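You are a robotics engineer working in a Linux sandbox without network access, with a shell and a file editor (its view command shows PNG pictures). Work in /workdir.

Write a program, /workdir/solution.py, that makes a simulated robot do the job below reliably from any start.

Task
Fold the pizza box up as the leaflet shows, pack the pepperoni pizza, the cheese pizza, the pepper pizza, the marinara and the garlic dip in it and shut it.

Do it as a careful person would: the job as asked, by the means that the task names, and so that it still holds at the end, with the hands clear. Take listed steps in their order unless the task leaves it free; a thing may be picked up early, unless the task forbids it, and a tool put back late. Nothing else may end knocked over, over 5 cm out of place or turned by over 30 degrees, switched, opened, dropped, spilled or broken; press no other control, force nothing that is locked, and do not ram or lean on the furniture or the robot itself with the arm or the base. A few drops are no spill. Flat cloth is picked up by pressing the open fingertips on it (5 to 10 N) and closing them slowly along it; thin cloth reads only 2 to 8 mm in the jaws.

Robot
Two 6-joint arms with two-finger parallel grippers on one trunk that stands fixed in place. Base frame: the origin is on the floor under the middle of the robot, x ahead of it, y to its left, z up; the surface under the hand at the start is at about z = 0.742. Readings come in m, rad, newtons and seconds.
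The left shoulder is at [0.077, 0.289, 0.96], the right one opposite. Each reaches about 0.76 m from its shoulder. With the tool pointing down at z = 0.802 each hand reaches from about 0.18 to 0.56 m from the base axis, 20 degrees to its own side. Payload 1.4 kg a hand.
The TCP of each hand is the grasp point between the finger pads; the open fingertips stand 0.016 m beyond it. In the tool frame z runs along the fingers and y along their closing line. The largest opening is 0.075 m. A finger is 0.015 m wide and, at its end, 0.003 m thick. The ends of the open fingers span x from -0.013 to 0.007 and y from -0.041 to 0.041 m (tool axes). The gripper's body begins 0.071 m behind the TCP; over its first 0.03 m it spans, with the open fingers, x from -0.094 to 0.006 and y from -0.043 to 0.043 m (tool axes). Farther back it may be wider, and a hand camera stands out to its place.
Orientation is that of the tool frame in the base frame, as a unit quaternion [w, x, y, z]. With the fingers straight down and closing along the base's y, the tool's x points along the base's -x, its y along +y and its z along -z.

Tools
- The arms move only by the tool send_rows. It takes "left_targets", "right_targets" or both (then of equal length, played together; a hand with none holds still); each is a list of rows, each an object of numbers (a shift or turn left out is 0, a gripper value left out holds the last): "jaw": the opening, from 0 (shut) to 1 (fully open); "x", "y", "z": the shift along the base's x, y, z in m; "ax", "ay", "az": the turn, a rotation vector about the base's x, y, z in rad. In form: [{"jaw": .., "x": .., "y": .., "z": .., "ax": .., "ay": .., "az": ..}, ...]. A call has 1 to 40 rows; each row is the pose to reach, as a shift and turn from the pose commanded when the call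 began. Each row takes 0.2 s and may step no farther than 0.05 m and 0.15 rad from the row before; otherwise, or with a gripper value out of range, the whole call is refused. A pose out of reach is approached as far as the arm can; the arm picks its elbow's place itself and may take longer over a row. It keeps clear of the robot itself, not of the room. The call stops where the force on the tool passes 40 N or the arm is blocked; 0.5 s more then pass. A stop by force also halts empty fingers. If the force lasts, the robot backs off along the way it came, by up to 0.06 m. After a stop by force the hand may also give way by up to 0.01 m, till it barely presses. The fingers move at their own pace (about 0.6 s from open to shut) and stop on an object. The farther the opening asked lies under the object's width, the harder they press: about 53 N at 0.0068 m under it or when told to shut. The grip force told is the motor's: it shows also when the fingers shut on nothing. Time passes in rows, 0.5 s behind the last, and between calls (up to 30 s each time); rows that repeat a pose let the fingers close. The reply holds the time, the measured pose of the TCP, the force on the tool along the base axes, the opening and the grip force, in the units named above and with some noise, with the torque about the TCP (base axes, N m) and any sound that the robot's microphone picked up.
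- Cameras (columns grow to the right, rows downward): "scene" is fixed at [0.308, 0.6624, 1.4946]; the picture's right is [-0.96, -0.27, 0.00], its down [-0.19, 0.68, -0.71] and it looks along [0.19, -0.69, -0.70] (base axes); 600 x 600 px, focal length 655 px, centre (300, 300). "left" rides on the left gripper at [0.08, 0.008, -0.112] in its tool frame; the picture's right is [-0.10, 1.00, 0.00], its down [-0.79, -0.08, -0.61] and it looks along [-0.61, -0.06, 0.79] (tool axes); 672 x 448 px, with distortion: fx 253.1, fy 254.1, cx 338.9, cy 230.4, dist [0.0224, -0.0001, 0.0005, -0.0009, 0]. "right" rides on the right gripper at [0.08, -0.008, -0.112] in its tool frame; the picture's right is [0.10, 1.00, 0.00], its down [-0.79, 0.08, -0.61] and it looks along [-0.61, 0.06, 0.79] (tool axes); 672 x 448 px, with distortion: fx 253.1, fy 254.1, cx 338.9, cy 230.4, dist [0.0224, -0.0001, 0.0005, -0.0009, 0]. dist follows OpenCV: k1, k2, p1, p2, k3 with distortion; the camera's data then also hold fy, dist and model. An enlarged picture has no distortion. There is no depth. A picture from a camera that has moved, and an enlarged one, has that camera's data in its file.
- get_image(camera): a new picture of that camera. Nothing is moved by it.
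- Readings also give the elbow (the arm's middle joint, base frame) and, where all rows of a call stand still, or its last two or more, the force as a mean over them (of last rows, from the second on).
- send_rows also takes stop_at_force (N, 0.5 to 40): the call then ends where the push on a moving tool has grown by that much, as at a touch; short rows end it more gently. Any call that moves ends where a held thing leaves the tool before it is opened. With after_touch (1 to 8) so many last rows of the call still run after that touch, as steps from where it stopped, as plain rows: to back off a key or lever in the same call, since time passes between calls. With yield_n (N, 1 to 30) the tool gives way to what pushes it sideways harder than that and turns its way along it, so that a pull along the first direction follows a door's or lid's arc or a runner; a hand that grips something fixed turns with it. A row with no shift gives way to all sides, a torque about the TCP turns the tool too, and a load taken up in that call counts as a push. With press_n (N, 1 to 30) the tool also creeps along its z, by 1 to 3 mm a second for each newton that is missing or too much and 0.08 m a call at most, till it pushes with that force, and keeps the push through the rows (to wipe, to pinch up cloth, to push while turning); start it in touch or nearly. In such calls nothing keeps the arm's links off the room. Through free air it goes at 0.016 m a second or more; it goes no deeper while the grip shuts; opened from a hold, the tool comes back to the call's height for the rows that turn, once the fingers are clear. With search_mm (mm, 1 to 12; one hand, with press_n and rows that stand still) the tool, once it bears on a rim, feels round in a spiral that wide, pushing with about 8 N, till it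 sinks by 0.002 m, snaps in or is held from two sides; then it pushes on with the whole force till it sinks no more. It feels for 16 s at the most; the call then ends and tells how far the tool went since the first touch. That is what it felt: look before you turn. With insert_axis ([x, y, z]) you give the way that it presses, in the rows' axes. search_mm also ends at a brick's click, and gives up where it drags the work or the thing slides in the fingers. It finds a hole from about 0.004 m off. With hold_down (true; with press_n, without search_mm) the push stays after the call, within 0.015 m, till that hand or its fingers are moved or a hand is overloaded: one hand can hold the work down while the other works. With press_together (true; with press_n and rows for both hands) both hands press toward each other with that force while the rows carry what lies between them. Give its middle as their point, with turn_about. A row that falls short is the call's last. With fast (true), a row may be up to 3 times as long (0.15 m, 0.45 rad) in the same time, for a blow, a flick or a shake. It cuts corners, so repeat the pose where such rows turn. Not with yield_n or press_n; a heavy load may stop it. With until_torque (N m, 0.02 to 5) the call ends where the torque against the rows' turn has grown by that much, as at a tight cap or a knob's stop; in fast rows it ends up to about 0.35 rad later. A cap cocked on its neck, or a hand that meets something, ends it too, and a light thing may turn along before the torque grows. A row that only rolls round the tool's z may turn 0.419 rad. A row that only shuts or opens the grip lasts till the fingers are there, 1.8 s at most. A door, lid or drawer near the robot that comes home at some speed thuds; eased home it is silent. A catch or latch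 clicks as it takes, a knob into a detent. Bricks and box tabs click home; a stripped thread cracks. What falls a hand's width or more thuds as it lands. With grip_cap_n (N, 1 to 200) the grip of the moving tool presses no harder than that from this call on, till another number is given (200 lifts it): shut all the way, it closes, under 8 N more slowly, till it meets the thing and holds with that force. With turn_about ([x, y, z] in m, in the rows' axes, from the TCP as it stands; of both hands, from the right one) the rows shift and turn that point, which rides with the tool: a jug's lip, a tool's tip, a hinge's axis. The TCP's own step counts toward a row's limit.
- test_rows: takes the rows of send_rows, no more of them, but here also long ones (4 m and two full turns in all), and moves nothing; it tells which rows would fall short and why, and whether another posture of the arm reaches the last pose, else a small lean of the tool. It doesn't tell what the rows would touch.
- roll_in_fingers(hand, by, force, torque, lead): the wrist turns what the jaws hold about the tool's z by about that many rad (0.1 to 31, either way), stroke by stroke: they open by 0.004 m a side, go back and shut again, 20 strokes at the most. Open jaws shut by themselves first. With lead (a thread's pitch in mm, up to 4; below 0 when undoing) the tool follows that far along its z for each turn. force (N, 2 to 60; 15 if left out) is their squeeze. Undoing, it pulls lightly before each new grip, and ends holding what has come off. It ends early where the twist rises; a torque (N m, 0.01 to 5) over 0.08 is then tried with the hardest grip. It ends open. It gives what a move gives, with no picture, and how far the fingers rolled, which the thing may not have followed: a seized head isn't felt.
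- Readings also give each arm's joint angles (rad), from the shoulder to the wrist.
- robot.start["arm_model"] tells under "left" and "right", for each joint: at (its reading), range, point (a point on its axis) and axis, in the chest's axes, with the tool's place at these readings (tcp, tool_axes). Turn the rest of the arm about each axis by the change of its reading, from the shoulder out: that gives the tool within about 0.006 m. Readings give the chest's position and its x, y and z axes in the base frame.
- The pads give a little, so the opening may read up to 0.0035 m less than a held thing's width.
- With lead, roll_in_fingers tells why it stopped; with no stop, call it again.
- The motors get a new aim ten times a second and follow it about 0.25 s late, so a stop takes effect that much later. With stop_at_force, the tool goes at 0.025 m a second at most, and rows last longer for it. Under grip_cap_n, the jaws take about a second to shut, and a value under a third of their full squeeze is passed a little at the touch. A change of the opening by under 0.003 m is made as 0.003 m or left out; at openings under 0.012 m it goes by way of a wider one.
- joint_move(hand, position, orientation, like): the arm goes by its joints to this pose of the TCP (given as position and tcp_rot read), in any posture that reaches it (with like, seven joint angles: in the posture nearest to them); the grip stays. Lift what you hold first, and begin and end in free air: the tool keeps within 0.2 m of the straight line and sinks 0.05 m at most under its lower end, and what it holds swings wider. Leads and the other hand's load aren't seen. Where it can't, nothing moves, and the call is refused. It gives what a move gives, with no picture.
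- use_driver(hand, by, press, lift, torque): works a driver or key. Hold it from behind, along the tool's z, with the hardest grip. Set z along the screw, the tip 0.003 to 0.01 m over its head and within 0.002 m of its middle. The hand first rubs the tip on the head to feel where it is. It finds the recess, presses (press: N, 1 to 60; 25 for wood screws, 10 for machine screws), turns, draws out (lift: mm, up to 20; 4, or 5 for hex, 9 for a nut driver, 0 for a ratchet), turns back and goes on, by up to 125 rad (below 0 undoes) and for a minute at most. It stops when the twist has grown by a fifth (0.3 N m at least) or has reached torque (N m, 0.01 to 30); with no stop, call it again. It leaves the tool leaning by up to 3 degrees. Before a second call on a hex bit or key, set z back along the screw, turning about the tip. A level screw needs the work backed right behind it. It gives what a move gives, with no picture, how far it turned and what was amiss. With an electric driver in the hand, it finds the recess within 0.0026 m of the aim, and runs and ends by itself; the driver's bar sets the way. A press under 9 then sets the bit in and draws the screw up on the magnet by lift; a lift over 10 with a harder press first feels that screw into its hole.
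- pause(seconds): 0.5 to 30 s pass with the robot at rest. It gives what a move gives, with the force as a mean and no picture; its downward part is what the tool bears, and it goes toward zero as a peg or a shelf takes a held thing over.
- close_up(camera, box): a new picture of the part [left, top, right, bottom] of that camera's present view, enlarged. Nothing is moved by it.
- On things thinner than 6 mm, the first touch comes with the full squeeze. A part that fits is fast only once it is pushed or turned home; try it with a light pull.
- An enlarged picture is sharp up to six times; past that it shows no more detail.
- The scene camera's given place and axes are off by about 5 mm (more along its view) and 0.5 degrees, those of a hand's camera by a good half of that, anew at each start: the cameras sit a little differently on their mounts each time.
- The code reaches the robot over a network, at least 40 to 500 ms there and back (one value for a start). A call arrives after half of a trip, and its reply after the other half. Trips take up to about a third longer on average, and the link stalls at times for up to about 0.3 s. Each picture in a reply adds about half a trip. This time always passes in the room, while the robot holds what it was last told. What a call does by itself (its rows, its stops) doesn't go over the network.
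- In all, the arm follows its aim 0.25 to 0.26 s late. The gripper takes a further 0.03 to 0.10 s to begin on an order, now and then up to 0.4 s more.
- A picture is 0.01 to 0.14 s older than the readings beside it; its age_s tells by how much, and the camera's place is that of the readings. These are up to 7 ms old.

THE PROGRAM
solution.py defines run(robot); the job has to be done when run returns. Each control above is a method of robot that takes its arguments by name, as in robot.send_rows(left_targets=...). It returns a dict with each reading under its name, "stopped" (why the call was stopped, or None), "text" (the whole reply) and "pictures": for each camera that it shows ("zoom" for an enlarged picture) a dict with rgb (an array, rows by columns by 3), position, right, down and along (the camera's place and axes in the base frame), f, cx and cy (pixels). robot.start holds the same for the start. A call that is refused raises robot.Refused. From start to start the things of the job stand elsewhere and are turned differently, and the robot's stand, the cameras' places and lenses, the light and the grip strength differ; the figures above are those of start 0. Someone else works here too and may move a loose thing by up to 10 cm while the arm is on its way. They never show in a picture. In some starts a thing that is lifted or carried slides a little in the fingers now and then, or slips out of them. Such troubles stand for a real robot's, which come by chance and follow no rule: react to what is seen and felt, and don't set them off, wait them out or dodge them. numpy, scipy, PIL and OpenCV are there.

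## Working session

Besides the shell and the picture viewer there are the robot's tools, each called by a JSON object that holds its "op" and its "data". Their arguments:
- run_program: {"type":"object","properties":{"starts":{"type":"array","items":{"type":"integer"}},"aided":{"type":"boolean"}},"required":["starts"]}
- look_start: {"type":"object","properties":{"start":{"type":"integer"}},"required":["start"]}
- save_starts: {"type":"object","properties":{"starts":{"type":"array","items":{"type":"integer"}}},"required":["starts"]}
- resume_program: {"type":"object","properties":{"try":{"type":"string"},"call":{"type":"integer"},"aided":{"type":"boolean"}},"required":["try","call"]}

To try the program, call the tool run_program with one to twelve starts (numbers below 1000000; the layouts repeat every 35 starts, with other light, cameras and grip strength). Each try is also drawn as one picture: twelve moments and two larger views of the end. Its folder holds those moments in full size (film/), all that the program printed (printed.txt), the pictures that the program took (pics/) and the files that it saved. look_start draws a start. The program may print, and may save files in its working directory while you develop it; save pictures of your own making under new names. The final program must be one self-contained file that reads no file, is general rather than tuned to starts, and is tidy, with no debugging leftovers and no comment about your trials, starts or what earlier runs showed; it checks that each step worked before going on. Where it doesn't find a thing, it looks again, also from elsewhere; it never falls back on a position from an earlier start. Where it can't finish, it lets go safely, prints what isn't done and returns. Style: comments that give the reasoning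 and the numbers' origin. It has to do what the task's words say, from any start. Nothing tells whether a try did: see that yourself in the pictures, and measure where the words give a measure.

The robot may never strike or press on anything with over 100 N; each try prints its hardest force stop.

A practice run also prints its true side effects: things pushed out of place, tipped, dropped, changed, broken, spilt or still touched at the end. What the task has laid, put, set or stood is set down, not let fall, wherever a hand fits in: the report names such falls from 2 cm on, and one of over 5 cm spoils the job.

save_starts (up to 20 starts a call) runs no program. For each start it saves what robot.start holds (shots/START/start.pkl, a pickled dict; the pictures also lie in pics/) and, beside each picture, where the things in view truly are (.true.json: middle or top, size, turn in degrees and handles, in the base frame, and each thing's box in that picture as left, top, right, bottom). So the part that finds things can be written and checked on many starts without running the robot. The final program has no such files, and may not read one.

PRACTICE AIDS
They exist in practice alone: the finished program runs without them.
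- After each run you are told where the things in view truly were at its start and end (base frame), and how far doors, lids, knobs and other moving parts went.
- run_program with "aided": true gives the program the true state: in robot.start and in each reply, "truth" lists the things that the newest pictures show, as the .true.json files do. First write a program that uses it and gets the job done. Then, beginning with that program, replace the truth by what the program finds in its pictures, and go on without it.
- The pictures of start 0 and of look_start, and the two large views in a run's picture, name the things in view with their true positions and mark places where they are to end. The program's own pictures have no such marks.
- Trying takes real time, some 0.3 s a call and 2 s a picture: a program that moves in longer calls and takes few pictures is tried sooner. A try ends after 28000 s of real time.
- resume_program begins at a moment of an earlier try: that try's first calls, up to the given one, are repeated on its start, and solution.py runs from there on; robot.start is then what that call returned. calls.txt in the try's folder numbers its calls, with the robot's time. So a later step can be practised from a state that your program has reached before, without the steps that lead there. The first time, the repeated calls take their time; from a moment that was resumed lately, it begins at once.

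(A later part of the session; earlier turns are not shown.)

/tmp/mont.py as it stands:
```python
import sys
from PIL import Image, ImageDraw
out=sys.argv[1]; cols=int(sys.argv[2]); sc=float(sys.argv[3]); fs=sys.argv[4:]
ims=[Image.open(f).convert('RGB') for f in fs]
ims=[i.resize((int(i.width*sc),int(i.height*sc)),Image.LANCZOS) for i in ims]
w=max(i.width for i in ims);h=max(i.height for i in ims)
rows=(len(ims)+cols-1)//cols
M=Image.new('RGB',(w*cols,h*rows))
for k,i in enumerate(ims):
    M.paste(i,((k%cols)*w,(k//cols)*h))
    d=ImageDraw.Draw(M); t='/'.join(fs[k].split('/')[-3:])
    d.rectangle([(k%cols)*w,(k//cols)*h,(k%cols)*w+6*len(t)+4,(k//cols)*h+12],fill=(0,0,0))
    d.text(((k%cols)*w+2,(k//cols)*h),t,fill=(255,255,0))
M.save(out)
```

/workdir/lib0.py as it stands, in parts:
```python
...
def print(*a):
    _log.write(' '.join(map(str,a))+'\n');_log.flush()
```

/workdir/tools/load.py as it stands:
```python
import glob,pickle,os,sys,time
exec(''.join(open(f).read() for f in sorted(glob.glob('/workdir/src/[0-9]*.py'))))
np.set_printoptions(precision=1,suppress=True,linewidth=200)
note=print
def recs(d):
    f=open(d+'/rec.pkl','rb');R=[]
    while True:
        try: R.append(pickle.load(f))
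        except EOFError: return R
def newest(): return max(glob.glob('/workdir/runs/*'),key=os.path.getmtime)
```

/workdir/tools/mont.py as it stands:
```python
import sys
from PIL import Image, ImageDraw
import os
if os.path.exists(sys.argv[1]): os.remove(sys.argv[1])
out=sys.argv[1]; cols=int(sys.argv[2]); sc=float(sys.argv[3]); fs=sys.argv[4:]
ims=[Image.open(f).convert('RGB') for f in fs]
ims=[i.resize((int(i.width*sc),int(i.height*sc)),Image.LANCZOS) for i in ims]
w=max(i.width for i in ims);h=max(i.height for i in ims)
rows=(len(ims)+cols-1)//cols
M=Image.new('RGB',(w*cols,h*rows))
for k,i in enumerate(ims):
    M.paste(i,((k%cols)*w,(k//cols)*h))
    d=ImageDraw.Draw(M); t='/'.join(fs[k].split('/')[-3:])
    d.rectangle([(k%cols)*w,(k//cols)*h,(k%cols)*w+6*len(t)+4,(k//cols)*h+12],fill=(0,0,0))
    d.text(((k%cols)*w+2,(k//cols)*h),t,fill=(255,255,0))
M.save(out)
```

```bash
cd /workdir; cat src/11_lid.py
```

```text
# ---------------------------------------------------------------------------------------------
# The lid. It takes about 1 N, and so does sliding the box, so the other hand always holds against.
# ---------------------------------------------------------------------------------------------

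def lid_step(belief, side, rotation, radius, back, lid, force=0.0, spare=0.0):
    """Shut fingers that reach in from one side and touch the lid's outer face, so far from its crease."""
    folds = {"back": back, "lid": lid}
    panel = belief.panel("lid", folds)
    frame = pose(apply(panel, (HALF_X + WALL + radius, side * 60, 0)), belief.box[:3, :3])
    step = fingers_at(frame, (0, 0, 0), rotation, folds=folds)
    points = apply(inverse(panel) @ step.tool, hand_points(0))
    depth = points[side * points[:, 1] < HALF_Y, 2].max() + CARD / 2 + spare
    return step._replace(tool=pose(-depth * panel[:3, 2]) @ step.tool, push=np.r_[force * panel[:3, 2], 0, 0, 0])


def side_options(belief, path):
    return {hand: [(abs(lean - 55) / 5 + abs(ahead) / 10, partial(path, belief, side, leaning(side * (ahead - 90), lean)))
                   for lean, ahead in itertools.product((45, 55, 62), (0, 15, -20))]
            for hand, side in zip(HANDS, (1, -1))}


def raise_path(belief, side, rotation):
    """The finger comes down to the lid's crease as soon as there is room, so that the back wall's crease takes the bend."""
    def step(back, **more):
        return lid_step(belief, side, rotation, np.clip(62 / sin(max(back, 5)) - WALL, 0, 125), back, belief["lid"], **more)

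    under, free = step(belief["back"], spare=12), step(50, spare=12)
    up = [step(back, force=2) for back in spaced(belief["back"], 90)]
    return [drawn_back(under, 55), under], up, [step(75), step(60), free, drawn_back(free, 55)]


def raise_lid(cell):
    belief = cell.belief
    hand, make = approach(cell, 340, 50, side_options(belief, raise_path), ("back", "lid", "left flap", "right flap"), held=ON_BASE)
    near, up, leave = make()
    cell.move(hand, near, speed=60)
    cell.work(hand, up, stride=12, most=8)
    cell.wait(SETTING)
    snap(cell,r=250)    # DEV
    cell.move(hand, leave, speed=70)
    belief.box_may_slide(4)
    belief.assume("back", 48, 10)
    belief.loosen("lid", 3)
    cell.inspect(hand)


def side_hold_path(belief, side, ahead, lean):
    """The slanted edges of the shut fingers lie across the top of a side wall."""
    point = apply(belief.box, (-51, side * HALF_Y, WALL))
    rotation = belief.box[:3, :3] @ rz(side * (ahead - 90)) @ ry(-lean) @ rz(180) @ DOWN
    step = Step(pose(point, rotation) @ pose((16, 0, -4)), 0)
    return [raised(step, 50), raised(step, 5)], [bearing_on(step, point, belief.box[:3, :3] @ (0, -side, -15))]


def backstop_path(belief, side, lean, heading, aside):
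    """Shut fingers stand on the table and back the lid's crease, about in line with the finger that tucks the lip in."""
    rotation = rx(side * lean) @ rz(side * heading)
    points = (SHUT_FINGERS - TIP) @ (rotation @ DOWN).T
    lowest = points[:, 2].min()
    x, y, _ = min(points[points[:, 2] < lowest + WALL + CARD], key=lambda point: point[0] - point[2] / 20)
    step = fingers_at(belief.box, (HALF_X + 5 - x, side * (58 - aside) - y, -CARD / 2 - lowest), rotation, folds={"back": 93, "lid": 52})
    away = step._replace(tool=pose(12 * belief.box[:3, 0]) @ step.tool)
    return [raised(away, 75), raised(away, 10), raised(step, 5)], [bearing_on(step, apply(step.tool, TIP), (0, 0, -20))]


def astride_step(belief, side, lean, back, lid, radius, gap=OPEN - 1, roll=0.0, spare=0.0, force=0.0, tuck=0.0):
    """Open jaws that reach in from one side, with the rear finger on the lid's outer face so far from its crease.

    While the lid leans back, the hand is twisted along with it. A roll lowers the front finger.
    """
    folds = {"back": back, "lid": lid}
    panel, twist = belief.panel("lid", folds), max(90 - back - lid, 0)
    rotation = belief.box[:3, :3] @ ry(-roll) @ rz(-side * 90) @ ry(-lean - (53 - lean) * twist / 50) @ rz(side * twist) @ DOWN
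    tool = pose(apply(panel, (HALF_X + WALL + radius, side * 58, 0)), rotation) @ pose(-TIP - (0, side * gap / 2, 0))
    x, y, z = apply(inverse(panel) @ tool, (FINGER_POINTS + (0, gap / 2, 0)) * (1, side, 1)).T
    depth = z[(side * y < HALF_Y) & (x < HALF_X + WALL + LID + 2)].max() + CARD / 2 + spare
    depth += twist / 8    # the corner of a leaning lid meets the pad first
    return Step(pose(-depth * panel[:3, 2]) @ tool, gap, np.r_[force * panel[:3, 2] + tuck * belief.box[:3, 0], 0, 0, 0], folds=folds)


def shut_path(belief, side, lean):
    """The rear fingertip swings the lid over. The front one passes round the lip's edge, and then tucks the lip in."""
    step, back, lid = partial(astride_step, belief, side, lean), belief["back"], belief["lid"]

    def on_lip(lid, lip, slack=0.0, **more):
        """The fingertips, 60 mm apart, close a triangle with the lid and 22 mm of the lip."""
        drop = math.degrees(math.asin(22 * sin(lip) / 60))
        return step(87, lid, LID + 22 * cos(lip) - 60 * cos(drop), 60 + slack, lid - 93 + drop, **more)

    behind = step(back, lid, 100, spare=10)
    swing = [step(*angles, radius, force=1) for *angles, radius in ((back, lid, 100), (70, lid + 5, 112), (88, 25, 118), (88, 50, 118))
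             if sum(angles) >= back + lid]
    # The lip has to pass the inner wall while the lid is still 20 degrees open. It is let go
    # before the hand rolls back, or it would cling to the pad and lift the lid again.
    tuck = [on_lip(66, belief["lip"], force=1), on_lip(68, 108, spare=2, force=1, tuck=3), on_lip(81, 108, spare=2, force=1, tuck=3)]
    press = [on_lip(81, 108, 9, force=1.5), step(87, 84, 82, roll=-2, force=2), step(87, 95, 90, roll=-9, force=2.5)]
    return [drawn_back(behind, 65), behind], swing, [step(87, 66, 118, roll=-5, force=1)], tuck, press


def plan_shutting(cell, limit=Cell.TOO_TIGHT):
    """The cost, the hand that pushes, and what makes its path and the other hand's two."""
    belief, plans = cell.belief, [(np.inf, None, None, None, None)]
    for hand, side in zip(HANDS, (1, -1)):
        def beside(steps, touching, options):
            planner = Planner(cell, OTHER[hand], touching, [belief.joints_for(hand, step.tool) for step in steps])
            return planner.best(options, limit=limit)

        cost, _, push, _ = cell.choose([(abs(lean - 49) / 5, partial(shut_path, belief, side, lean)) for lean in (39, 44, 49)],
                                       ("lid", "lip", hand + " flap"), [hand], limit=limit)
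        if push:
            _, swing, lower, tuck, press = push()
            more, hold = beside(swing, [OTHER[hand]], [(ahead / 15 + (40 - lean) / 4, partial(side_hold_path, belief, -side, ahead, lean))
                                                       for ahead, lean in itertools.product((0, 15, 30), (33, 40))])
            most, stop = beside(lower + tuck + press, (),
                                [(lean / 15 + (aside / 12) ** 2, partial(backstop_path, belief, side, lean, heading, aside))
                                 for lean, heading, aside in itertools.product((5, 12, 20, 30), range(-90, 91, 15), (22, 33, 44))])
            plans.append((cost + more + most, hand, push, hold, stop))
    return min(plans, key=lambda plan: plan[0])


def push_lid(cell, hand, steps, stride):
    """Too gently to dent food that a flap might come down on."""
    cell.work(hand, steps, stride, most=3, grip_cap_n=20)
    snap(cell,cam=hand)    # DEV
    if np.linalg.norm(cell.arms[hand].lag()) > 12:
        raise Trouble("the lid is stuck")


def swing_and_tuck(cell, hand, push, hold, stop):
    belief, other, place = cell.belief, OTHER[hand], cell.belief["box"][:2]
    (over, on), (near, swing, lower, _, _) = hold(), push()
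    cell.move(other, over + on, speed=50, rest=2)
    cell.go(hand, near[0])
    cell.settle(hand, near[:1])
    cell.move(hand, near, speed=60)
    push_lid(cell, hand, swing, 30)
    cell.move(other, [over[1], drawn_back(over[1], 80)], speed=50)
    push_lid(cell, hand, lower, 15)
    for name, angle in lower[-1].folds.items():
        belief.assume(name, angle, 2)
    belief.box_may_slide(4)
    belief.see_box(cell.picture(hand), 0.6)
    if not cell.arrive(other, stop()[0][0], belief["box"][:2], True) or np.linalg.norm(belief["box"][:2] - place) > 15:
        raise Trouble("the box has slid away")
    mark(cell,'swung')    # DEV
    (behind, down), (_, _, _, tuck, press) = stop(), push()
    cell.settle(other, behind[:1])
    cell.move(other, behind + down, speed=50, rest=2)
    show(cell,other,'stop')    # DEV
    push_lid(cell, hand, tuck, 10)
    push_lid(cell, hand, press, 10)
    cell.wait(2 * SETTING)
    cell.move(other, behind[::-1], speed=50)
    cell.move(hand, [raised(press[-1], 12)], speed=10)
    snap(cell,cam=hand)    # DEV
    cell.move(hand, [drawn_back(raised(press[-1], 12), 90)], speed=60)


def press_path(belief, rotation):
    step = fingers_at(belief.box, (-40, 0, WALL), rotation, push=(0, 0, -4))
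    return [raised(step, 110), raised(step, 55)], [raised(step, 0), step]


def press_lid(cell):
    """For a lid that has its flaps in but stands ajar."""
    options = [(abs(lean) / 10, partial(press_path, cell.belief, ry(-lean))) for lean in (0, -10, 15, 30)]
    hand, make = cell.reach_for(options, ("lid", "lip"))
    near, down = make()
    cell.move(hand, near + down, speed=30)
    cell.wait(2 * SETTING)
    cell.move(hand, (near + down)[::-1], speed=15)
    return hand


def shut_lid(cell, attempt):
    belief = cell.belief
    if belief["back"] + belief["lid"] > 163 and belief["lip"] > 78:
        hand = press_lid(cell)
    else:
        places = [in_lane(cell, x, yaw) for x in (350, 325, 375) for yaw in (20, 10, 0, 30, -20)]
        make_room(cell, places, partial(plan_shutting, cell), 60)
        cost, hand, push, hold, stop = plan_shutting(cell)
        note('shut',cost,hand,[brief(m.args[1:]) for m in (push,hold,stop) if m])    # DEV
        if cost > cell.TOO_TIGHT:
            raise Trouble("the arms have no room to shut the lid")
        cell.park(hand)
        if not cell.arrive(OTHER[hand], hold()[0][0], belief["box"][:2], True):
            raise Trouble("the box has moved")
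        try:
            swing_and_tuck(cell, hand, push, hold, stop)
        except Trouble:
            cell.let_go(200)
            belief.assume("back", 50, 12)
            belief.assume("lid", 40, 20)
            belief.see_box(cell.close_up(apply(belief.box, (40, 0, 80)), 250), 0.6)
            raise
    belief.box_may_slide(6)
    for name, angle in (("back", 86), ("lid", 93), ("lip", 86)):
        belief.assume(name, angle, 3)
    belief.see_box(cell.close_up(apply(belief.box, (40, 0, 80)), 250), 0.6)    # before a hand passes over it
    cell.inspect(hand)
```

```bash
cd /workdir; V=LOST tools/lg 076_start7 0 2
```

```text
chose right 0.0 prise_path (left 27 0 0 0 4) None
#53 lifted r tip [-3.7 107.4 9.8] err [-3.7 5.7 -6.7] rot [0.9 0.8 0.6] F [-1.2 4.4 27.2] gap 49.3/0 T box=(356 -137 745 y-16 t0)
#58 lifted r tip [1. 120.6 10.3] err [1. 18.9 -6.2] rot [3.6 -1. 0.6] F [0. 6.5 24.7] gap 46.1/0 T box=(357 -140 745 y-16 t0)
 look 062_right q=0.95 T box=(355 -149 745 y-15 t0)
JOB fold the left side up #0 -> 0
chose right 0.0 prise_path (left 27 0 0 0 3) None
#72 lifted r tip [-0.5 101.4 10.6] err [-0.5 -0.3 -5.9] rot [-0.3 -1.1 0.2] F [0.5 5. 22.8] gap 49.7/7 T L=33 box=(355 -151 745 y-16 t0)
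#77 lifted r tip [3.6 97.2 10.1] err [3.6 -4.5 -6.4] rot [-1.4 -1.5 -0.1] F [0.9 3.4 23.2] gap 47.3/0 T L=4 box=(376 -168 752 y-3 t4)
 look 081_right q=0.16/0.91back,front,inner E front=-0?(1) top=-0?(-0) inner=-0? back=-0?(0) lid=-0? lip=-0? rf=0? T L=10 box=(376 -168 745 y-3 t0)
 look 083_right q=0.99 E front=-0?(1) top=-0?(-0) inner=-0? back=-0?(0) lid=-0?(-0) lip=-0? rf=0? 
JOB fold the left side up #1 -> 11
chose right 0.0 prise_path (left 27 0 0 0 5) None
#96 lifted r tip [-1.4 103.5 11.4] err [-1.4 1.9 -5.1] rot [-0.1 -0.4 0. ] F [-0.3 4.5 23. ] gap 49.3/6 T L=45 box=(376 -167 745 y-3 t0)
#101 lifted r tip [-0.1 105.7 11.4] err [-0.1 4. -5.1] rot [-0.2 -0.2 -0.5] F [-1. 5.5 24.4] gap 49.7/0 T L=42 box=(377 -166 745 y-4 t0)
 look 105_right q=0.96 T L=22 box=(377 -168 745 y-4 t0)
chose right 1.0 fold_path (left (0 50 0 0 18 59) 155 {lbe:-22 lfe:-22}) None
#112 over r tip [2.5 63.7 24.1] err [2.5 1.2 10.6] rot [0.2 0.2 -0.1] F [-0.5 -0.2 6.3] gap 4.9/53 T L=144 lbe=-11 lfe=-11 box=(380 -170 747 y-4 t1)
 look 116_right q=0.96 E lfe=-22?(-26) T L=92 lbe=-26 lfe=-26 box=(376 -171 745 y-4 t0)
JOB fold the left side up #2 -> 91
MARK 1 call 119 t 479.90
chose right 0.2 slide_path (left (35 50 0 0 23 0) (400 -145 742)) None
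#125 work [0. 0. 0.] r tip [63.8 104. 27.4] err [-2.2 -3. 0.9] rot [-0.1 0.1 -0.2] F [-2.6 -2.4 0.2] gap 2.2/53 T L=90 box=(388 -148 746 y-15 t0)
 look 128_right q=0.96 T box=(388 -148 745 y-15 t0)
chose right 11.8 prise_path (right 27 0 0 180 4) None
 TEXT stopped in row 3 (right hand): the force on the tool passed its limit at 40 N (the readings are from after the stop); the commanded pose is now the measured one
TROUBLE fold the right side up stopped in row 3 (right hand): the force on the tool passed its limit at 40 N (the readings are from after the stop); the commanded pose is
 look 136_right q=0.96 T box=(387 -150 745 y-15 t0)
JOB fold the right side up #0 -> 1
chose right 15.4 prise_path (right 27 0 0 180 3) None
#147 lifted r tip [3.3 -106.4 13. ] err [3.3 -4.8 -3.5] rot [-1.7 -0.9 0.4] F [-2. -4.2 24.6] gap 49.9/6 T R=36
#152 lifted r tip [5.5 -98.5 12.3] err [5.5 3.2 -4.2] rot [0.6 -1.4 0.6] F [-3. -5. 25.] gap 50.0/7 T R=38 box=(390 -143 745 y-15 t0)
 look 156_right q=0.97 T R=17
JOB fold the right side up #1 -> 18
chose right 9.0 prise_path (right 27 0 0 180 5) None
#163 lifted r tip [0.2 -102.6 12.3] err [0.2 -1. -4.2] rot [-0.5 -0.5 -0.6] F [-1.2 -4.9 26.2] gap 49.3/8 T R=54 box=(390 -143 745 y-14 t0)
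#168 lifted r tip [1.3 -106. 12.4] err [1.3 -4.3 -4.1] rot [-0.7 -0.6 0.1] F [-0.6 -5. 27.4] gap 48.4/8 T R=52 box=(389 -145 745 y-14 t0)
 look 172_right q=0.95 T lfe=-25 R=28 box=(389 -144 745 y-14 t0)
chose right 24.8 fold_path (right (0 50 28 180 14 62) 149 {rbe:-22 rfe:-22}) None
#179 over r tip [10.1 -54.8 29.7] err [3.5 4.6 10.4] rot [1. -1.1 0.1] F [-0.4 -0.2 2.4] gap 2.9/53 T R=141 rbe=-7 rfe=-7 box=(392 -139 748 y-15 t1)
 look 183_right q=0.96 T R=87 rbe=-9 rfe=-9 box=(390 -144 745 y-14 t0)
JOB fold the right side up #2 -> 86
```

```bash
cd /workdir; V=LOST tools/lg 076_start0 0 1; echo ------; V=LOST tools/lg 076_start0 10 11
```

```text
chose right 0.0 prise_path (left 27 0 0 0 4) None
 look 033_right q=0.96 E dbox=[-1.2 -0.9 -3. -0.2] 
#39 lifted r tip [-2. 102. 11.6] err [-2. 0.3 -4.9] rot [0.1 -0.4 0.3] F [-0.4 4.4 24.4] gap 48.8/4 T L=32 box=(314 -193 743 y-6 t0)
#44 lifted r tip [1.4 109. 11.8] err [1.4 7.4 -4.7] rot [1.5 -0.7 0.1] F [-0.5 7.6 22. ] gap 48.8/0 T L=3 box=(315 -195 748 y-7 t3)
 look 048_right q=0.96 T L=10 box=(314 -201 743 y-6 t0)
JOB fold the left side up #0 -> 12
chose right 0.0 prise_path (left 27 0 0 0 3) None
#55 lifted r tip [-0.3 99.8 11.8] err [-0.3 -1.9 -4.7] rot [-0.1 -0.6 0.1] F [0.4 4.5 22.8] gap 49.0/6 T L=44 box=(314 -204 743 y-6 t0)
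#60 lifted r tip [2.8 98.1 11.2] err [2.8 -3.5 -5.3] rot [-1. -1.2 -0.1] F [0.1 3.8 26. ] gap 46.2/0 T L=10 box=(303 -209 743 y-14 t0)
 look 064_right q=0.96 E L=29(16) T L=16
chose right 1.1 fold_path (left (0 50 0 0 20 53) 155 {lbe:-22 lfe:-22}) None
TROUBLE fold the left side up the right hand has missed the card
 look 077_right q=0.95 E L=17(23) dbox=[-1.3 -3.5 -3.3 -0.6] T L=23 box=(296 -236 743 y-13 t0)
JOB fold the left side up #1 -> 17
chose right 0.0 prise_path (left 27 0 0 0 5) None
 look 079_right q=0.93 E L=18(23) 
#84 lifted r tip [-1.1 100.2 12.2] err [-1.1 -1.5 -4.3] rot [-1. -0.4 0.2] F [0. 5. 23.9] gap 49.0/5 T L=62 box=(297 -234 743 y-14 t0)
#89 lifted r tip [-0. 102.8 12.4] err [-0. 1.1 -4.1] rot [-0.5 -0.8 -0. ] F [0.8 6.1 23.8] gap 49.5/0 T L=61 box=(298 -232 743 y-14 t0)
 look 093_right q=0.96 E L=29?(34) T L=34 box=(298 -233 743 y-14 t0)
chose right 0.6 fold_path (left (0 50 0 0 20 54) 155 {lbe:-22 lfe:-22}) None
#102 over r tip [1.3 67.2 19.7] err [1.3 2.6 7.1] rot [0.5 0.2 0.2] F [-2.9 2.5 9.4] gap 5.3/53 T L=145 lbe=-13 lfe=-13 box=(300 -235 743 y-14 t0)
 look 106_right q=0.97 E lfe=-22?(-28) T L=92 lbe=-28 lfe=-28 box=(299 -234 743 y-14 t0)
JOB fold the left side up #2 -> 91
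------
chose right 0.2 slide_path (left (35 50 0 0 23 0) (340 -196 742)) None
 look 618_right q=0.85 E top=82(88) inner=97(91) 
#622 work [0. 0. 0.] r tip [129.7 91.8 27.9] err [1.6 0.9 1.4] rot [0. -0.1 0.1] F [-1.7 -0.6 0.3] gap 2.0/53 T box=(344 -193 746 y-6 t1)
 look 625_right q=0.79/0.79lip E top=82(88) inner=97(91) T box=(344 -193 743 y-6 t0)
chose right 5.8 tip_path (left (35 50 -48 0 28 0) back 60) None
 look 627_right q=0.71 E top=82(88) inner=97(91) dbox=[-4.8 -1.8 -1.1 0.2] 
#630 tipped r tip [100.1 94.8 40.8] err [7.3 2.9 7.5] rot [0.7 -1.8 -0. ] F [-3.9 -1.4 1.7] gap 2.0/53 T back=54 lid=4 box=(388 -193 812 y-5 t58)
 snap 631 
 look 635_right q=0.89 E top=82(88) inner=97(91) dbox=[-0.6 -2.9 -1.1 -0.8] T back=23 rbe=91 box=(347 -191 743 y-5 t0)
chose right 21.5 raise_path (-1 (-21 -79 57)) [5. 30. 0.]
 look 638_left q=0.83/0.83back,lid E top=82(88) inner=97(91) 
TROUBLE raise the back wall and the lid the right arm finds no way
JOB raise the back wall and the lid #0 -> 22
chose right 2.2 raise_path (-1 (-21 -79 57)) [5. 30. 0.]
 look 650_left q=0.74/0.82lbe E top=82(88) inner=97(91) 
 look 653_right q=0.62/0.61lf E top=82(88) inner=97(91) 
#659 work [0.2 0. 0.8] r tip [254.5 -58.5 21.1] err [-0.3 1.5 4.4] rot [0.9 0.2 0.1] F [1.2 -0.5 -0.5] gap 0.0/41 
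#666 work [-1.3 0.8 0.8] r tip [191.1 -62.6 23.6] err [-0.5 -2.6 -1.7] rot [-0.1 0.5 -0.3] F [2.6 -0.9 -0.6] gap 0.0/41 T back=27 inner=92 lbe=82 lid=3
#669 work [-1.4 2.2 0.4] r tip [162.5 -61.7 33.5] err [1.2 -1.7 -0.8] rot [0.2 0.1 -0.2] F [1.9 -2.6 -1. ] gap 0.0/40 T lbe=85 lid=0
#672 work [-2.1 3. 0.2] r tip [141.7 -61.2 44. ] err [1.7 -1.2 -0.6] rot [0.5 0.4 0. ] F [3.3 -3. 0.7] gap 0.0/41 T lbe=87 lid=4
#677 work [-1.4 3.7 0.4] r tip [114.8 -59.7 52.5] err [-4.4 0.3 -1.8] rot [0.6 1.1 0.1] F [1.9 -3.9 -1.1] gap 0.0/41 T back=74 lbe=88 box=(285 -83 743 y0 t0)
#680 work [-0.9 2.4 0.9] r tip [95.4 -57.2 61.9] err [-1.1 2.8 0.5] rot [0.9 0.1 0.4] F [2.9 0.2 -0.5] gap 0.0/41 T back=88 lbe=89
 snap 682 T box=(285 -82 743 y0 t0)
 look 688_right q=0.86 E top=82(88) lbe=80(87) T back=42 lbe=87 lid=0
JOB raise the back wall and the lid #1 -> 42
```

```bash
cd /workdir; V=LOST tools/lg 076_start14 9 10; echo ------; V=LOST tools/lg 076_start19 9 10; echo -----;  V=LOST tools/lg 076_start7 9 10;  echo -----;  V=LOST tools/lg 076_start0 9 10
```

```text
chose right 1.6 prise_path (lip 27 0 0 0 3) None
 look 484_right q=0.74/0.74rf 
#490 lifted r tip [266.3 -1.6 2.6] err [-6.4 -1.6 -13.6] rot [-1.1 1.3 -0.1] F [5.5 0.8 23.2] gap 46.5/4 T lbe=90 lip=39 box=(257 -180 749 y13 t0)
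#495 lifted r tip [265.3 -1.8 1.8] err [-7.5 -1.8 -14.3] rot [-1.1 1.7 -0.2] F [5.7 1.3 22.9] gap 45.6/0 T lip=18
 look 499_right q=0.90 T box=(259 -180 749 y13 t0)
JOB fold the lid's front flap #0 -> 14
chose right 0.0 prise_path (lip 27 0 0 0 2) None
 look 501_right q=0.75/0.75rf 
#506 lifted r tip [261.1 -1.3 2.1] err [-11.7 -1.3 -14. ] rot [-0.8 2.4 0.5] F [4.8 1.2 23.7] gap 48.3/6 T lip=64
#511 lifted r tip [258.8 -1.5 1.2] err [-14. -1.5 -15. ] rot [-0.9 3. 0.2] F [4.9 0.6 24.3] gap 45.0/0 T lip=71 box=(258 -180 749 y13 t0)
JOB fold the lid's front flap #1 -> 16
chose right 2.4 prise_path (lip 27 0 0 0 4) None
 look 517_right q=0.48/0.61back,lid,rbe E lid=-12(-0) lip=16(40) rf=88?(88) T lip=40
#522 lifted r tip [267.9 -0.4 4.3] err [-4.8 -0.4 -11.8] rot [-1.1 0.9 0.5] F [6.4 1.9 23. ] gap 46.5/0 T lip=55 box=(261 -180 749 y13 t0)
#527 lifted r tip [267. -0.8 5. ] err [-5.8 -0.8 -11.2] rot [-0.3 1.3 0.6] F [6.2 2. 21.9] gap 46.5/0 T lip=57 box=(260 -180 749 y13 t0)
 look 531_right q=0.78/0.83lf E lid=-15(-0) lf=77(92) rf=83(88) 
JOB fold the lid's front flap #2 -> -16
chose right 0.9 prise_path (lip 27 0 0 0 3) None
 look 533_right q=0.36/0.63back,lf,lid E lid=-5(-0) lip=-14?(40) lf=77?(92) rf=83?(88) T lip=40
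#541 lifted r tip [262.7 -0.6 5.2] err [-10. -0.6 -11. ] rot [-1.5 2.1 0.3] F [5.3 1.8 22. ] gap 46.5/0 T lip=68 box=(261 -179 749 y13 t0)
#546 lifted r tip [263.1 -0.8 4.9] err [-9.6 -0.8 -11.2] rot [-1. 1.7 0.6] F [5. 0.6 22. ] gap 47.4/0 T lip=67 box=(262 -179 749 y13 t0)
 look 550_right q=0.84 E lid=-19(0) lf=74(92) rf=81(88) 
JOB fold the lid's front flap #3 -> 1
chose right 0.5 prise_path (lip 27 0 0 0 2) None
 look 552_right q=0.34/0.60back,lf,lid E lid=-10(0) lip=4?(40) lf=74?(92) rf=81?(88) T lip=40
#560 lifted r tip [258.1 -0.4 4. ] err [-14.6 -0.4 -12.1] rot [-1. 3.2 0.6] F [4.8 1.9 22.3] gap 46.2/0 T lip=76 box=(264 -179 749 y13 t0)
#565 lifted r tip [259. -0.4 4.1] err [-13.8 -0.4 -12.1] rot [-1.2 2.7 0.7] F [5.3 0.7 22.5] gap 45.0/0 T lip=80 box=(266 -178 749 y13 t0)
 look 569_right q=0.85 E lid=-17(0) lf=75(92) rf=82(88) 
JOB fold the lid's front flap #4 -> -7
Traceback (most recent call last):
 File "solution.py", line 2423, in run
 try: f(robot)
 ~^^^^^^^
 File "solution.py", line 2461, in run
 def run(robot): play(robot)
 ~~~~^^^^^^^
 File "solution.py", line 2438, in play
 insist(cell,job);mark(cell,str(i+1))
 ~~~~~~^^^^^^^^^^
 File "solution.py", line 2337, in insist
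 raise Trouble("five attempts have failed")
<run_path>.Trouble: five attempts have failed

------
chose right 14.5 prise_path (lip 27 -25 12 0 3) None
 look 518_right q=0.90 E dbox=[0.9 -2.5 0.7 0.1] T rf=88
#523 lifted r tip [250.3 21.7 1.8] err [-22.4 -3.3 -15.5] rot [-1.9 4.4 1.8] F [4.7 1.2 21. ] gap 48.1/7 T lip=34 box=(244 -62 743 y7 t0)
#528 lifted r tip [252.4 20.9 1.5] err [-20.3 -4.1 -15.8] rot [-2.2 4.3 1.7] F [5.1 -0.3 21.2] gap 46.5/0 T lip=15 box=(247 -62 743 y7 t0)
 look 532_right q=0.75/0.75lbe,rbe/0.84 E dbox=[-4.5 -3.2 0.7 -0.2] T box=(247 -61 743 y7 t0)
JOB fold the lid's front flap #0 -> 14
chose right 1.3 prise_path (lip 27 0 0 0 2) None
 look 534_right q=0.83/0.83rf E dbox=[1.3 -3.5 0.6 0.1] 
#540 lifted r tip [255.6 1.4 1.3] err [-17.1 1.4 -14.8] rot [-1.1 3.3 1.6] F [4.9 1.1 20.4] gap 47.5/6 T lip=55 box=(244 -61 743 y7 t0)
#545 lifted r tip [252.4 0.2 0.5] err [-20.4 0.2 -15.6] rot [-0.6 4.6 1. ] F [4.7 1.3 21.6] gap 46.4/0 T lip=59 box=(241 -61 743 y7 t0)
 look 549_right q=0.75/0.75lbe,rbe 
JOB fold the lid's front flap #1 -> 7
chose right 13.5 prise_path (lip 27 -25 12 0 4) None
 look 552_right q=0.70 E lip=7(31) rbe=86(91) T lip=31
#557 lifted r tip [258.4 23.8 2.2] err [-14.3 -1.2 -15.1] rot [-1.3 3.1 1.1] F [5.2 2.4 19.9] gap 46.7/0 T lip=72 box=(246 -60 743 y7 t0)
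#562 lifted r tip [260.7 22.9 2.4] err [-12. -2.1 -14.9] rot [-1.3 2.7 0.8] F [4.8 1.4 19.2] gap 46.5/0 T box=(249 -61 743 y6 t0)
 look 566_right q=0.78 E rbe=86(91) dbox=[-5.6 -2.4 0.7 -0.7] T box=(248 -61 743 y7 t0)
chose right 6.8 fold_path (lip (25 43 0 0 14 59) 112 {}) None
 look 568_right q=0.86 E rbe=86(91) dbox=[-1.2 -2.8 0.7 -0.8] T lip=41
#581 over r tip [260.9 -24.6 28.8] err [1.8 0.4 1.9] rot [1.1 0.5 -0.3] F [0. 1. 3.5] gap 2.2/32 T lip=111 box=(254 -56 744 y5 t0)
 look 585_right q=0.78 E lip=67? rbe=87(91) dbox=[-5.4 -2.3 0.7 0.1] T box=(249 -56 743 y5 t0)
 look 587_right q=0.84 
JOB fold the lid's front flap #2 -> 74
-----
chose right 0.8 prise_path (lip 27 25 0 180 3) None
#589 lifted r tip [272.7 -24.7 9.5] err [-0.1 0.3 -6.6] rot [1.2 0.1 -0.4] F [4. -1.5 22.8] gap 47.7/7 T lip=41 box=(249 -106 746 y-15 t0)
#594 lifted r tip [273. -24.1 9.1] err [0.3 0.9 -7.1] rot [0.9 0.7 0.9] F [5. -1.1 23.6] gap 47.0/5 T lip=43 box=(249 -106 745 y-15 t0)
 look 598_right q=0.89 E top=82(86) inner=97(93) T box=(249 -106 746 y-15 t0)
JOB fold the lid's front flap #0 -> 17
chose right 0.8 prise_path (lip 27 25 0 180 2) None
 look 600_right q=0.90 T lip=20
#605 lifted r tip [262.5 -26.4 6.9] err [-10.3 -1.4 -9.3] rot [0.6 2.1 -0.2] F [3.8 -1.1 23.3] gap 47.3/7 T lip=68
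#610 lifted r tip [262.8 -25.8 6.9] err [-9.9 -0.8 -9.3] rot [0.5 2.9 0.6] F [4. -0.8 27. ] gap 46.1/0 T lip=71 box=(250 -106 746 y-15 t0)
 look 614_right q=0.86 E top=82(86) inner=97(93) lip=28? 
chose right 2.9 fold_path (lip (0 43 12 0 20 48) 112 {}) None
 look 618_right q=0.87 T lip=40
#624 over r tip [271.9 6. 27.6] err [10.7 1.8 5.7] rot [0.6 -2.1 0.1] F [3.6 -1.3 -0.4] gap 2.2/53 T lid=5 lip=108 box=(260 -105 746 y-16 t1)
 look 628_right q=0.87 E top=82(86) inner=97(93) T box=(256 -103 745 y-15 t0)
JOB fold the lid's front flap #1 -> 68
-----
chose right 0.0 prise_path (lip 27 0 0 180 3) None
#593 lifted r tip [271.2 0.1 8.9] err [-1.5 0.1 -7.3] rot [1.2 -0.2 -0.3] F [5.1 -1.7 22.1] gap 47.8/8 T lip=41
#598 lifted r tip [271.1 0.4 8.3] err [-1.7 0.4 -7.8] rot [1. 0.5 0.3] F [5.3 -1. 23.8] gap 46.7/5 T lip=46 box=(251 -186 743 y-7 t0)
 look 602_right q=0.87 T box=(250 -186 743 y-7 t0)
chose right 2.5 fold_path (lip (25 43 0 0 15 59) 112 {}) None
 look 604_right q=0.90 T lip=24
#611 over r tip [257.7 -23.5 25.4] err [-1.8 1.5 -0.5] rot [0.5 1. 0.2] F [2.1 0.1 -0.6] gap 2.2/53 T lip=110 box=(247 -183 743 y-7 t0)
 look 615_right q=0.87 T box=(250 -184 743 y-6 t0)
JOB fold the lid's front flap #0 -> 68
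```

```bash
cd /workdir; ls runs/076_start14/fit_51* runs/076_start19/fit_54*; python3 tools/mont.py /tmp/m.png 2 1 runs/076_start14/fit_515_right.jpg runs/076_start14/fit_517_right.jpg runs/076_start19/fit_549_right.jpg runs/076_start19/fit_552_right.jpg; cat tools/replay.py; cat tools/regress.py
```

```text
runs/076_start14/fit_515_right.jpg
runs/076_start14/fit_517_right.jpg
runs/076_start19/fit_549_right.jpg
# replay.py glob... : refits saved looks with the present code; the prior's creases are put at the truth +- noise with -t
exec(open('/workdir/tools/load.py').read())
import sys,glob,time
def _sh(n): return {'left':'L','right':'R'}.get(n,''.join(w[0] for w in n.split()) if ' ' in n else n)
Q=[]
def tell_fit(self,view): Q.append(f'{self.share:.2f}'+','.join(map(_sh,self.doubted)))
def load_look(f):
    (x,P,reading),v,T,start=pickle.load(open(f,'rb'))
    view=View.__new__(View);view.__dict__.update(v);view.find_edges()
    b=Belief(start,{h:Chain(start,h) for h in HANDS});b.state,b.covariance,b.reading=x,P,reading
    return b,view,T
def overlay(b,view):
    im=view.rgb[...,::-1].copy();l=b.outline(view,np.arange(len(EDGE_POINT)),b.robot_solids(view.camera))
    for p,s in zip(l.pixels,b.support(view,l)): cv2.circle(im,(int(p[0]*8),int(p[1]*8)),7,(255,0,0) if s>.5 else (0,0,255),-1,cv2.LINE_AA,3)
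    return im
if __name__=='__main__':
  for f in sys.argv[1:]:
    b,view,T=load_look(f);Q.clear();t=time.time();ok=b.see_box(view)
    print(f[-13:-4],'/'.join(Q),ok,f'{time.time()-t:.1f}s',' '.join(f"{_sh(k)}={b[k]:.0f}{'?'*(k in b.vague())}({T[k]['now']:.0f})" for k in CREASES if k in T and (abs(b[k]-T[k]['now'])>3 or k in b.vague())))
    cv2.imwrite('/workdir/v/re_'+f[-13:-4].strip('_')+'.jpg',overlay(b,view))
# regress.py [-p] glob : refits saved looks; -p shifts the prior by 12 mm
import os;os.environ["OMP_NUM_THREADS"]=os.environ["OPENBLAS_NUM_THREADS"]="1"
import sys,glob,time
exec(open('/workdir/tools/replay.py').read().split("if __name__")[0])
from multiprocessing import Pool
pert='-p' in sys.argv
def one(f):
    try: b,view,T=load_look(f)
    except Exception as e: return None
    if 'pizza box' not in T or 'left_tcp_rot' not in b.reading: return None
    t=T['pizza box'];true=np.array([*np.array(t['centre'])*1000,t['yaw']+90])
    if np.linalg.norm(b['box'][:2]-true[:2])>40: return None
    if pert:
        a=np.random.default_rng(int(f.split('_')[-2])).uniform(0,6.28);b.state[b.part['box'][:2]]=true[:2]+12*np.array([np.cos(a),np.sin(a)]);b.box_may_slide(5)
    Q.clear();t0=time.time();ok=b.see_box(view);d=b['box'][[0,1,2,5]]-true
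    bad=' '.join(f"{_sh(k)}={b[k]:.0f}({T[k]['now']:.0f})" for k in CREASES if k in T and abs(b[k]-T[k]['now'])>(15 if k in('top','inner') else 7) and k not in b.vague())
    if np.abs(d).max()>6: bad+=f' d={d.round()}'
    return f[5:8]+f[f.index('look')+4:-4],ok,bad,'/'.join(Q),[_sh(k) for k in b.vague()],time.time()-t0
fs=sorted(sum((glob.glob(g) for g in sys.argv[1:] if g!='-p'),[]))
R=[r for r in Pool(2).map(one,fs) if r]
for r in R:
    if not r[1] or r[2]: print(r[0],'' if r[1] else 'LOST',r[2][:70],r[3][:40],r[4] or '')
print(len(R),'lost',sum(not r[1] for r in R),'wrong',sum(bool(r[1] and r[2]) for r in R),'vague',sum(bool(r[4]) for r in R),'time %.1f'%np.mean([r[5] for r in R]))
```

View /tmp/m.png

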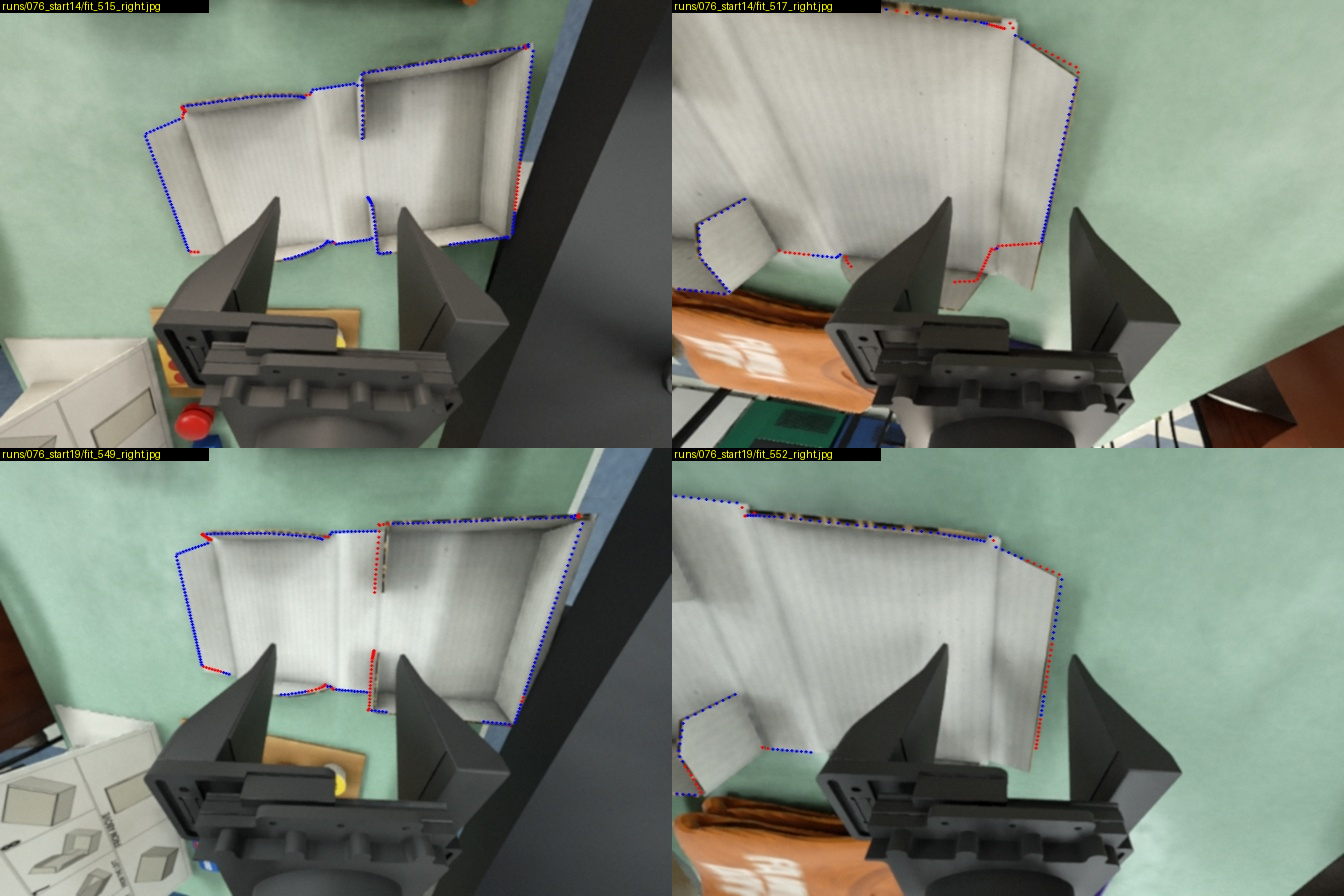

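```bash
cd /workdir; grep -v LOST runs/076_start12/log.txt | grep -v "^out of" | cut -c1-150 | head -50; cat tools/food.py; python3 - <<'E'
import json,glob
for s in range(20):
    fs=glob.glob(f'/workdir/shots/{s}/pics/*scene.true.json')
    if not fs: continue
    T=json.load(open(fs[0]));T=T if isinstance(T,list) else T.get('things',T)
    d={x['name']:x for x in T}
    print(s,' '.join(f"{k[:7]}({d[k]['centre'][0]*1000:.0f},{d[k]['centre'][1]*1000:.0f})" for k in ('pizza box','pepper pizza','cheese pizza','pepperoni pizza','garlic dip','marinara') if k in d), [d[k]['size'] for k in ('pepper pizza','marinara') if k in d] if s%5==0 else '')
E
```

```text
  look 000_scene q=0.89/0.89front,inner,top E dbox=[1.6 3.2 0.5 0.2] T box=(350 -38 739 y-7 t0)
  look 003_left q=0.96 E dbox=[-5.6  1.3 -1.4 -0. ] 
  look 012_right q=0.95 E dbox=[-0.9  1.9 -0.6  0.2] 
  food 21l garlic1.00 marinar1.00 pepper1.00
  food 23l garlic1.12d(-1 4 3) marinar1.12 pepper1.11
  food 25l cheese0.97d(0 4 2) garlic1.12d(-1 5 3) marinar0.87 pepper1.11d(-1 4 4)
  food 27l garlic1.12d(-1 4 3) marinar1.12 pepper1.12d(-2 4 3)
  food 29l cheese1.12d(-0 4 4) garlic1.12d(1 4 4) pepper1.12d(-0 4 4)
  food 31l cheese0.97d(-2 6 3)
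  food 32s cheese1.04d(-1 6 3) garlic1.12d(-1 9 4) marinar1.12 pepper1.09d(-1 5 3)
  food 34l garlic1.07 marinar1.12
  food 36l
  food 38l
  food 39s cheese1.06d(-0 4 3) garlic1.12d(-1 6 4) marinar1.12 pepper1.10
  food 41l garlic1.12d(-2 6 6) marinar1.12 pepper0.87d(-2 4 4)
  food 43l cheese0.94d(-1 3 4)
  food 45l
  food 46s garlic1.12d(-2 10 6) marinar1.12 pepper1.05d(-1 4 4)
  food 49l cheese0.90d(-6 0 7) garlic0.87d(-2 1 4)
  food 51l
  food 54r pepper1.01
  food 55s cheese1.07d(-1 4 3) garlic1.00d(-2 7 4) marinar1.12 pepper0.94
Traceback (most recent call last):
  File "solution.py", line 2423, in run
    try: f(robot)
         ~^^^^^^^
  File "solution.py", line 2461, in run
    def run(robot): play(robot)
                    ~~~~^^^^^^^
  File "solution.py", line 2436, in play
    if not saved: survey(cell);mark(cell,'0')
                  ~~~~~~^^^^^^
  File "solution.py", line 2287, in survey
    survey_food(cell)
    ~~~~~~~~~~~^^^^^^
  File "solution.py", line 2100, in survey_food
    look_for(cell, name)
    ~~~~~~~~^^^^^^^^^^^^
  File "solution.py", line 2093, in look_for
    raise Trouble(f"the {name} isn't to be found")
<run_path>.Trouble: the pepperoni pizza isn't to be found

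# food.py glob... : the food finder on saved pictures, against the truth
import os;os.environ["OPENBLAS_NUM_THREADS"]="1"
exec(open('/workdir/tools/replay.py').read().split("if __name__")[0])
from multiprocessing import Pool
F={'rough':[0]}
def tell_food(n,fits): F[n]=fits
def one(f):
    try: b,v,T=load_look(f)
    except Exception: return []
    if not any(n in T for n in FOOD) or 'left_tcp_rot' not in b.reading: return []
    if 'look' in f and not b.see_box(v): return []
    mid=np.mean([T[n]['centre'] for n in FOOD if n in T],0)*1000;t0=time.time()
    F['all']=[];found=find_food(b,v,{n:pose(np.array(T[n]['centre'])*1000+(0,0,-10)+np.array({'7':(10,3,0),'5':(-4,2,0),'10':(-1,4,1),'16':(4,0,0)}.get(f.split('start')[1].split('/')[0],0))+np.array(eval(os.environ.get('O','2,-3,1'))),rz(T[n]['yaw']+2)) for n in FOOD if n in T},mid,260)
    if '-r' in sys.argv:
        for n,sc,r,p in F['all']:
            if sc>.55 and os.environ['N'] in n: print(f[9:-4],n,'%.2f'%sc,' '.join('%.3f'%x for x in r),n in T and np.linalg.norm(p-1000*np.array(T[n]['centre']))<30)
    pass;out=[];cam=b.camera(v)[0]
    for n in FOOD:
        sc=sorted((s for s,_ in F[n]),reverse=True)+[0,0]
        if n not in T:
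            if n in found: out.append((f,n,-1,sc[0],sc[1],np.r_[found[n][:3,3],0],0))
            continue
        c=np.array(T[n]['centre'])*1000;c[2]-=T[n]["size"][2]*500;P=pose(c,rz(T[n]['yaw']));s=FOOD[n]
        pts=apply(P,np.c_[s.points,np.full(len(s.points),s.level)])
        vis=(v.within(v.project(apply(inverse(cam),pts)))&~np.any([hides(*p,cam[:3,3],pts,1) for p in b.robot_solids(v.camera)+b.box_solids()],0)).mean()
        d=np.r_[found[n][:3,3]-c,np.degrees(rotvec(found[n][:3,:3]@P[:3,:3].T)[2])*(s is not DIP)] if n in found else None
        if d is not None: d[:3]-={'7':(10,3,0),'5':(-4,2,0),'10':(-1,4,1),'16':(4,0,0)}.get(f.split('start')[1].split('/')[0],0)
        out.append((f,n,vis,sc[0],sc[1],d,cam[:3,3]-c))
    return out
if __name__=='__main__':
    R=sum(Pool(2).map(one,sorted(sum((glob.glob(g) for g in sys.argv[1:] if g[0]!='-'),[]))),[])
    for f,n,vis,s,s2,d,e in R:
        bad=(d is None and vis>.85 and np.hypot(*e[:2])<1.2*e[2]) or d is not None and (np.abs(d).max()>float(os.environ.get('D',9)))
        if '-q' not in sys.argv and bad or '-v' in sys.argv and d is not None: print(f[f.index('runs')+5:-4].replace('start',''),n,f'vis {vis:.2f} s {s:.2f}/{s2:.2f}',d,np.round(e))
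    if 'N' in os.environ: R=[r for r in R if os.environ['N'] in r[1]]
    print(len(R),'found',sum(r[5] is not None for r in R))
    G=[r for r in R if r[2]>.85 and np.hypot(*r[6][:2])<1.2*r[6][2]];ok=[r for r in G if r[5] is not None and np.abs(r[5][:3]).max()<9]
    print('due',len(G),'ok',len(ok),'scores',np.round(np.sort([r[3] for r in ok])[:11:2]*100),'false',np.round(np.sort([r[3] for r in R if r[5] is not None and np.abs(r[5][:3]).max()>12])[::-1][:8]*100),'second',np.round(np.sort([r[4] for r in R])[::-1][:4]*100),'rms',np.sqrt(np.mean([r[5][:3]**2 for r in ok],0)))
0 pizza b(313,-191) pepper (447,34) cheese (521,30) peppero(594,25) garlic (372,-1) marinar(377,79) [[0.086, 0.042, 0.019], [0.045, 0.045, 0.021]]
1 pizza b(388,-152) pepper (408,122) cheese (482,121) peppero(556,120) garlic (335,84) marinar(337,164) 
2 pizza b(453,-175) pepper (425,76) cheese (499,82) peppero(572,89) garlic (356,31) marinar(350,110) 
3 pizza b(332,-103) pepper (447,160) cheese (521,155) peppero(594,150) garlic (372,125) marinar(378,204) 
4 pizza b(402,-183) pepper (421,86) cheese (495,91) peppero(569,97) garlic (352,40) marinar(346,120) 
5 pizza b(381,-106) pepper (513,168) cheese (587,170) peppero(661,173) garlic (443,126) marinar(440,206) [[0.086, 0.042, 0.019], [0.045, 0.045, 0.021]]
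6 pizza b(375,-102) pepper (387,144) cheese (460,150) peppero(534,157) garlic (318,98) marinar(311,178) 
7 pizza b(356,-136) pepper (512,86) cheese (586,80) peppero(659,75) garlic (437,51) marinar(443,131) 
8 pizza b(366,-204) pepper (386,56) cheese (460,54) peppero(534,52) garlic (313,18) marinar(315,98) 
9 pizza b(425,-95) pepper (474,156) cheese (547,163) peppero(621,171) garlic (406,109) marinar(398,189) 
10 pizza b(381,-158) pepper (435,96) cheese (509,88) peppero(582,80) garlic (359,65) marinar(368,144) [[0.086, 0.042, 0.019], [0.045, 0.045, 0.021]]
11 pizza b(408,-94) pepper (422,164) cheese (496,162) peppero(570,160) garlic (349,126) marinar(351,206) 
12 pizza b(350,-38) pepper (437,204) cheese (511,211) peppero(585,218) garlic (369,157) marinar(362,237) 
13 pizza b(344,-100) pepper (484,148) cheese (558,146) peppero(632,144) garlic (411,110) marinar(413,190) 
14 pizza b(374,-145) pepper (423,128) cheese (497,131) peppero(571,135) garlic (353,84) marinar(349,164) 
15 pizza b(465,-183) pepper (463,94) cheese (537,102) peppero(610,110) garlic (396,46) marinar(387,126) [[0.086, 0.042, 0.019], [0.045, 0.045, 0.021]]
16 pizza b(324,-105) pepper (469,126) cheese (543,126) peppero(617,126) garlic (397,85) marinar(396,165) 
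17 pizza b(345,-76) pepper (496,161) cheese (570,162) peppero(644,163) garlic (424,120) marinar(423,200) 
18 pizza b(407,-207) pepper (446,43) cheese (520,42) peppero(594,42) garlic (374,3) marinar(374,83) 
19 pizza b(456,-32) pepper (415,227) cheese (489,229) peppero(563,230) garlic (344,186) marinar(342,266) 
```

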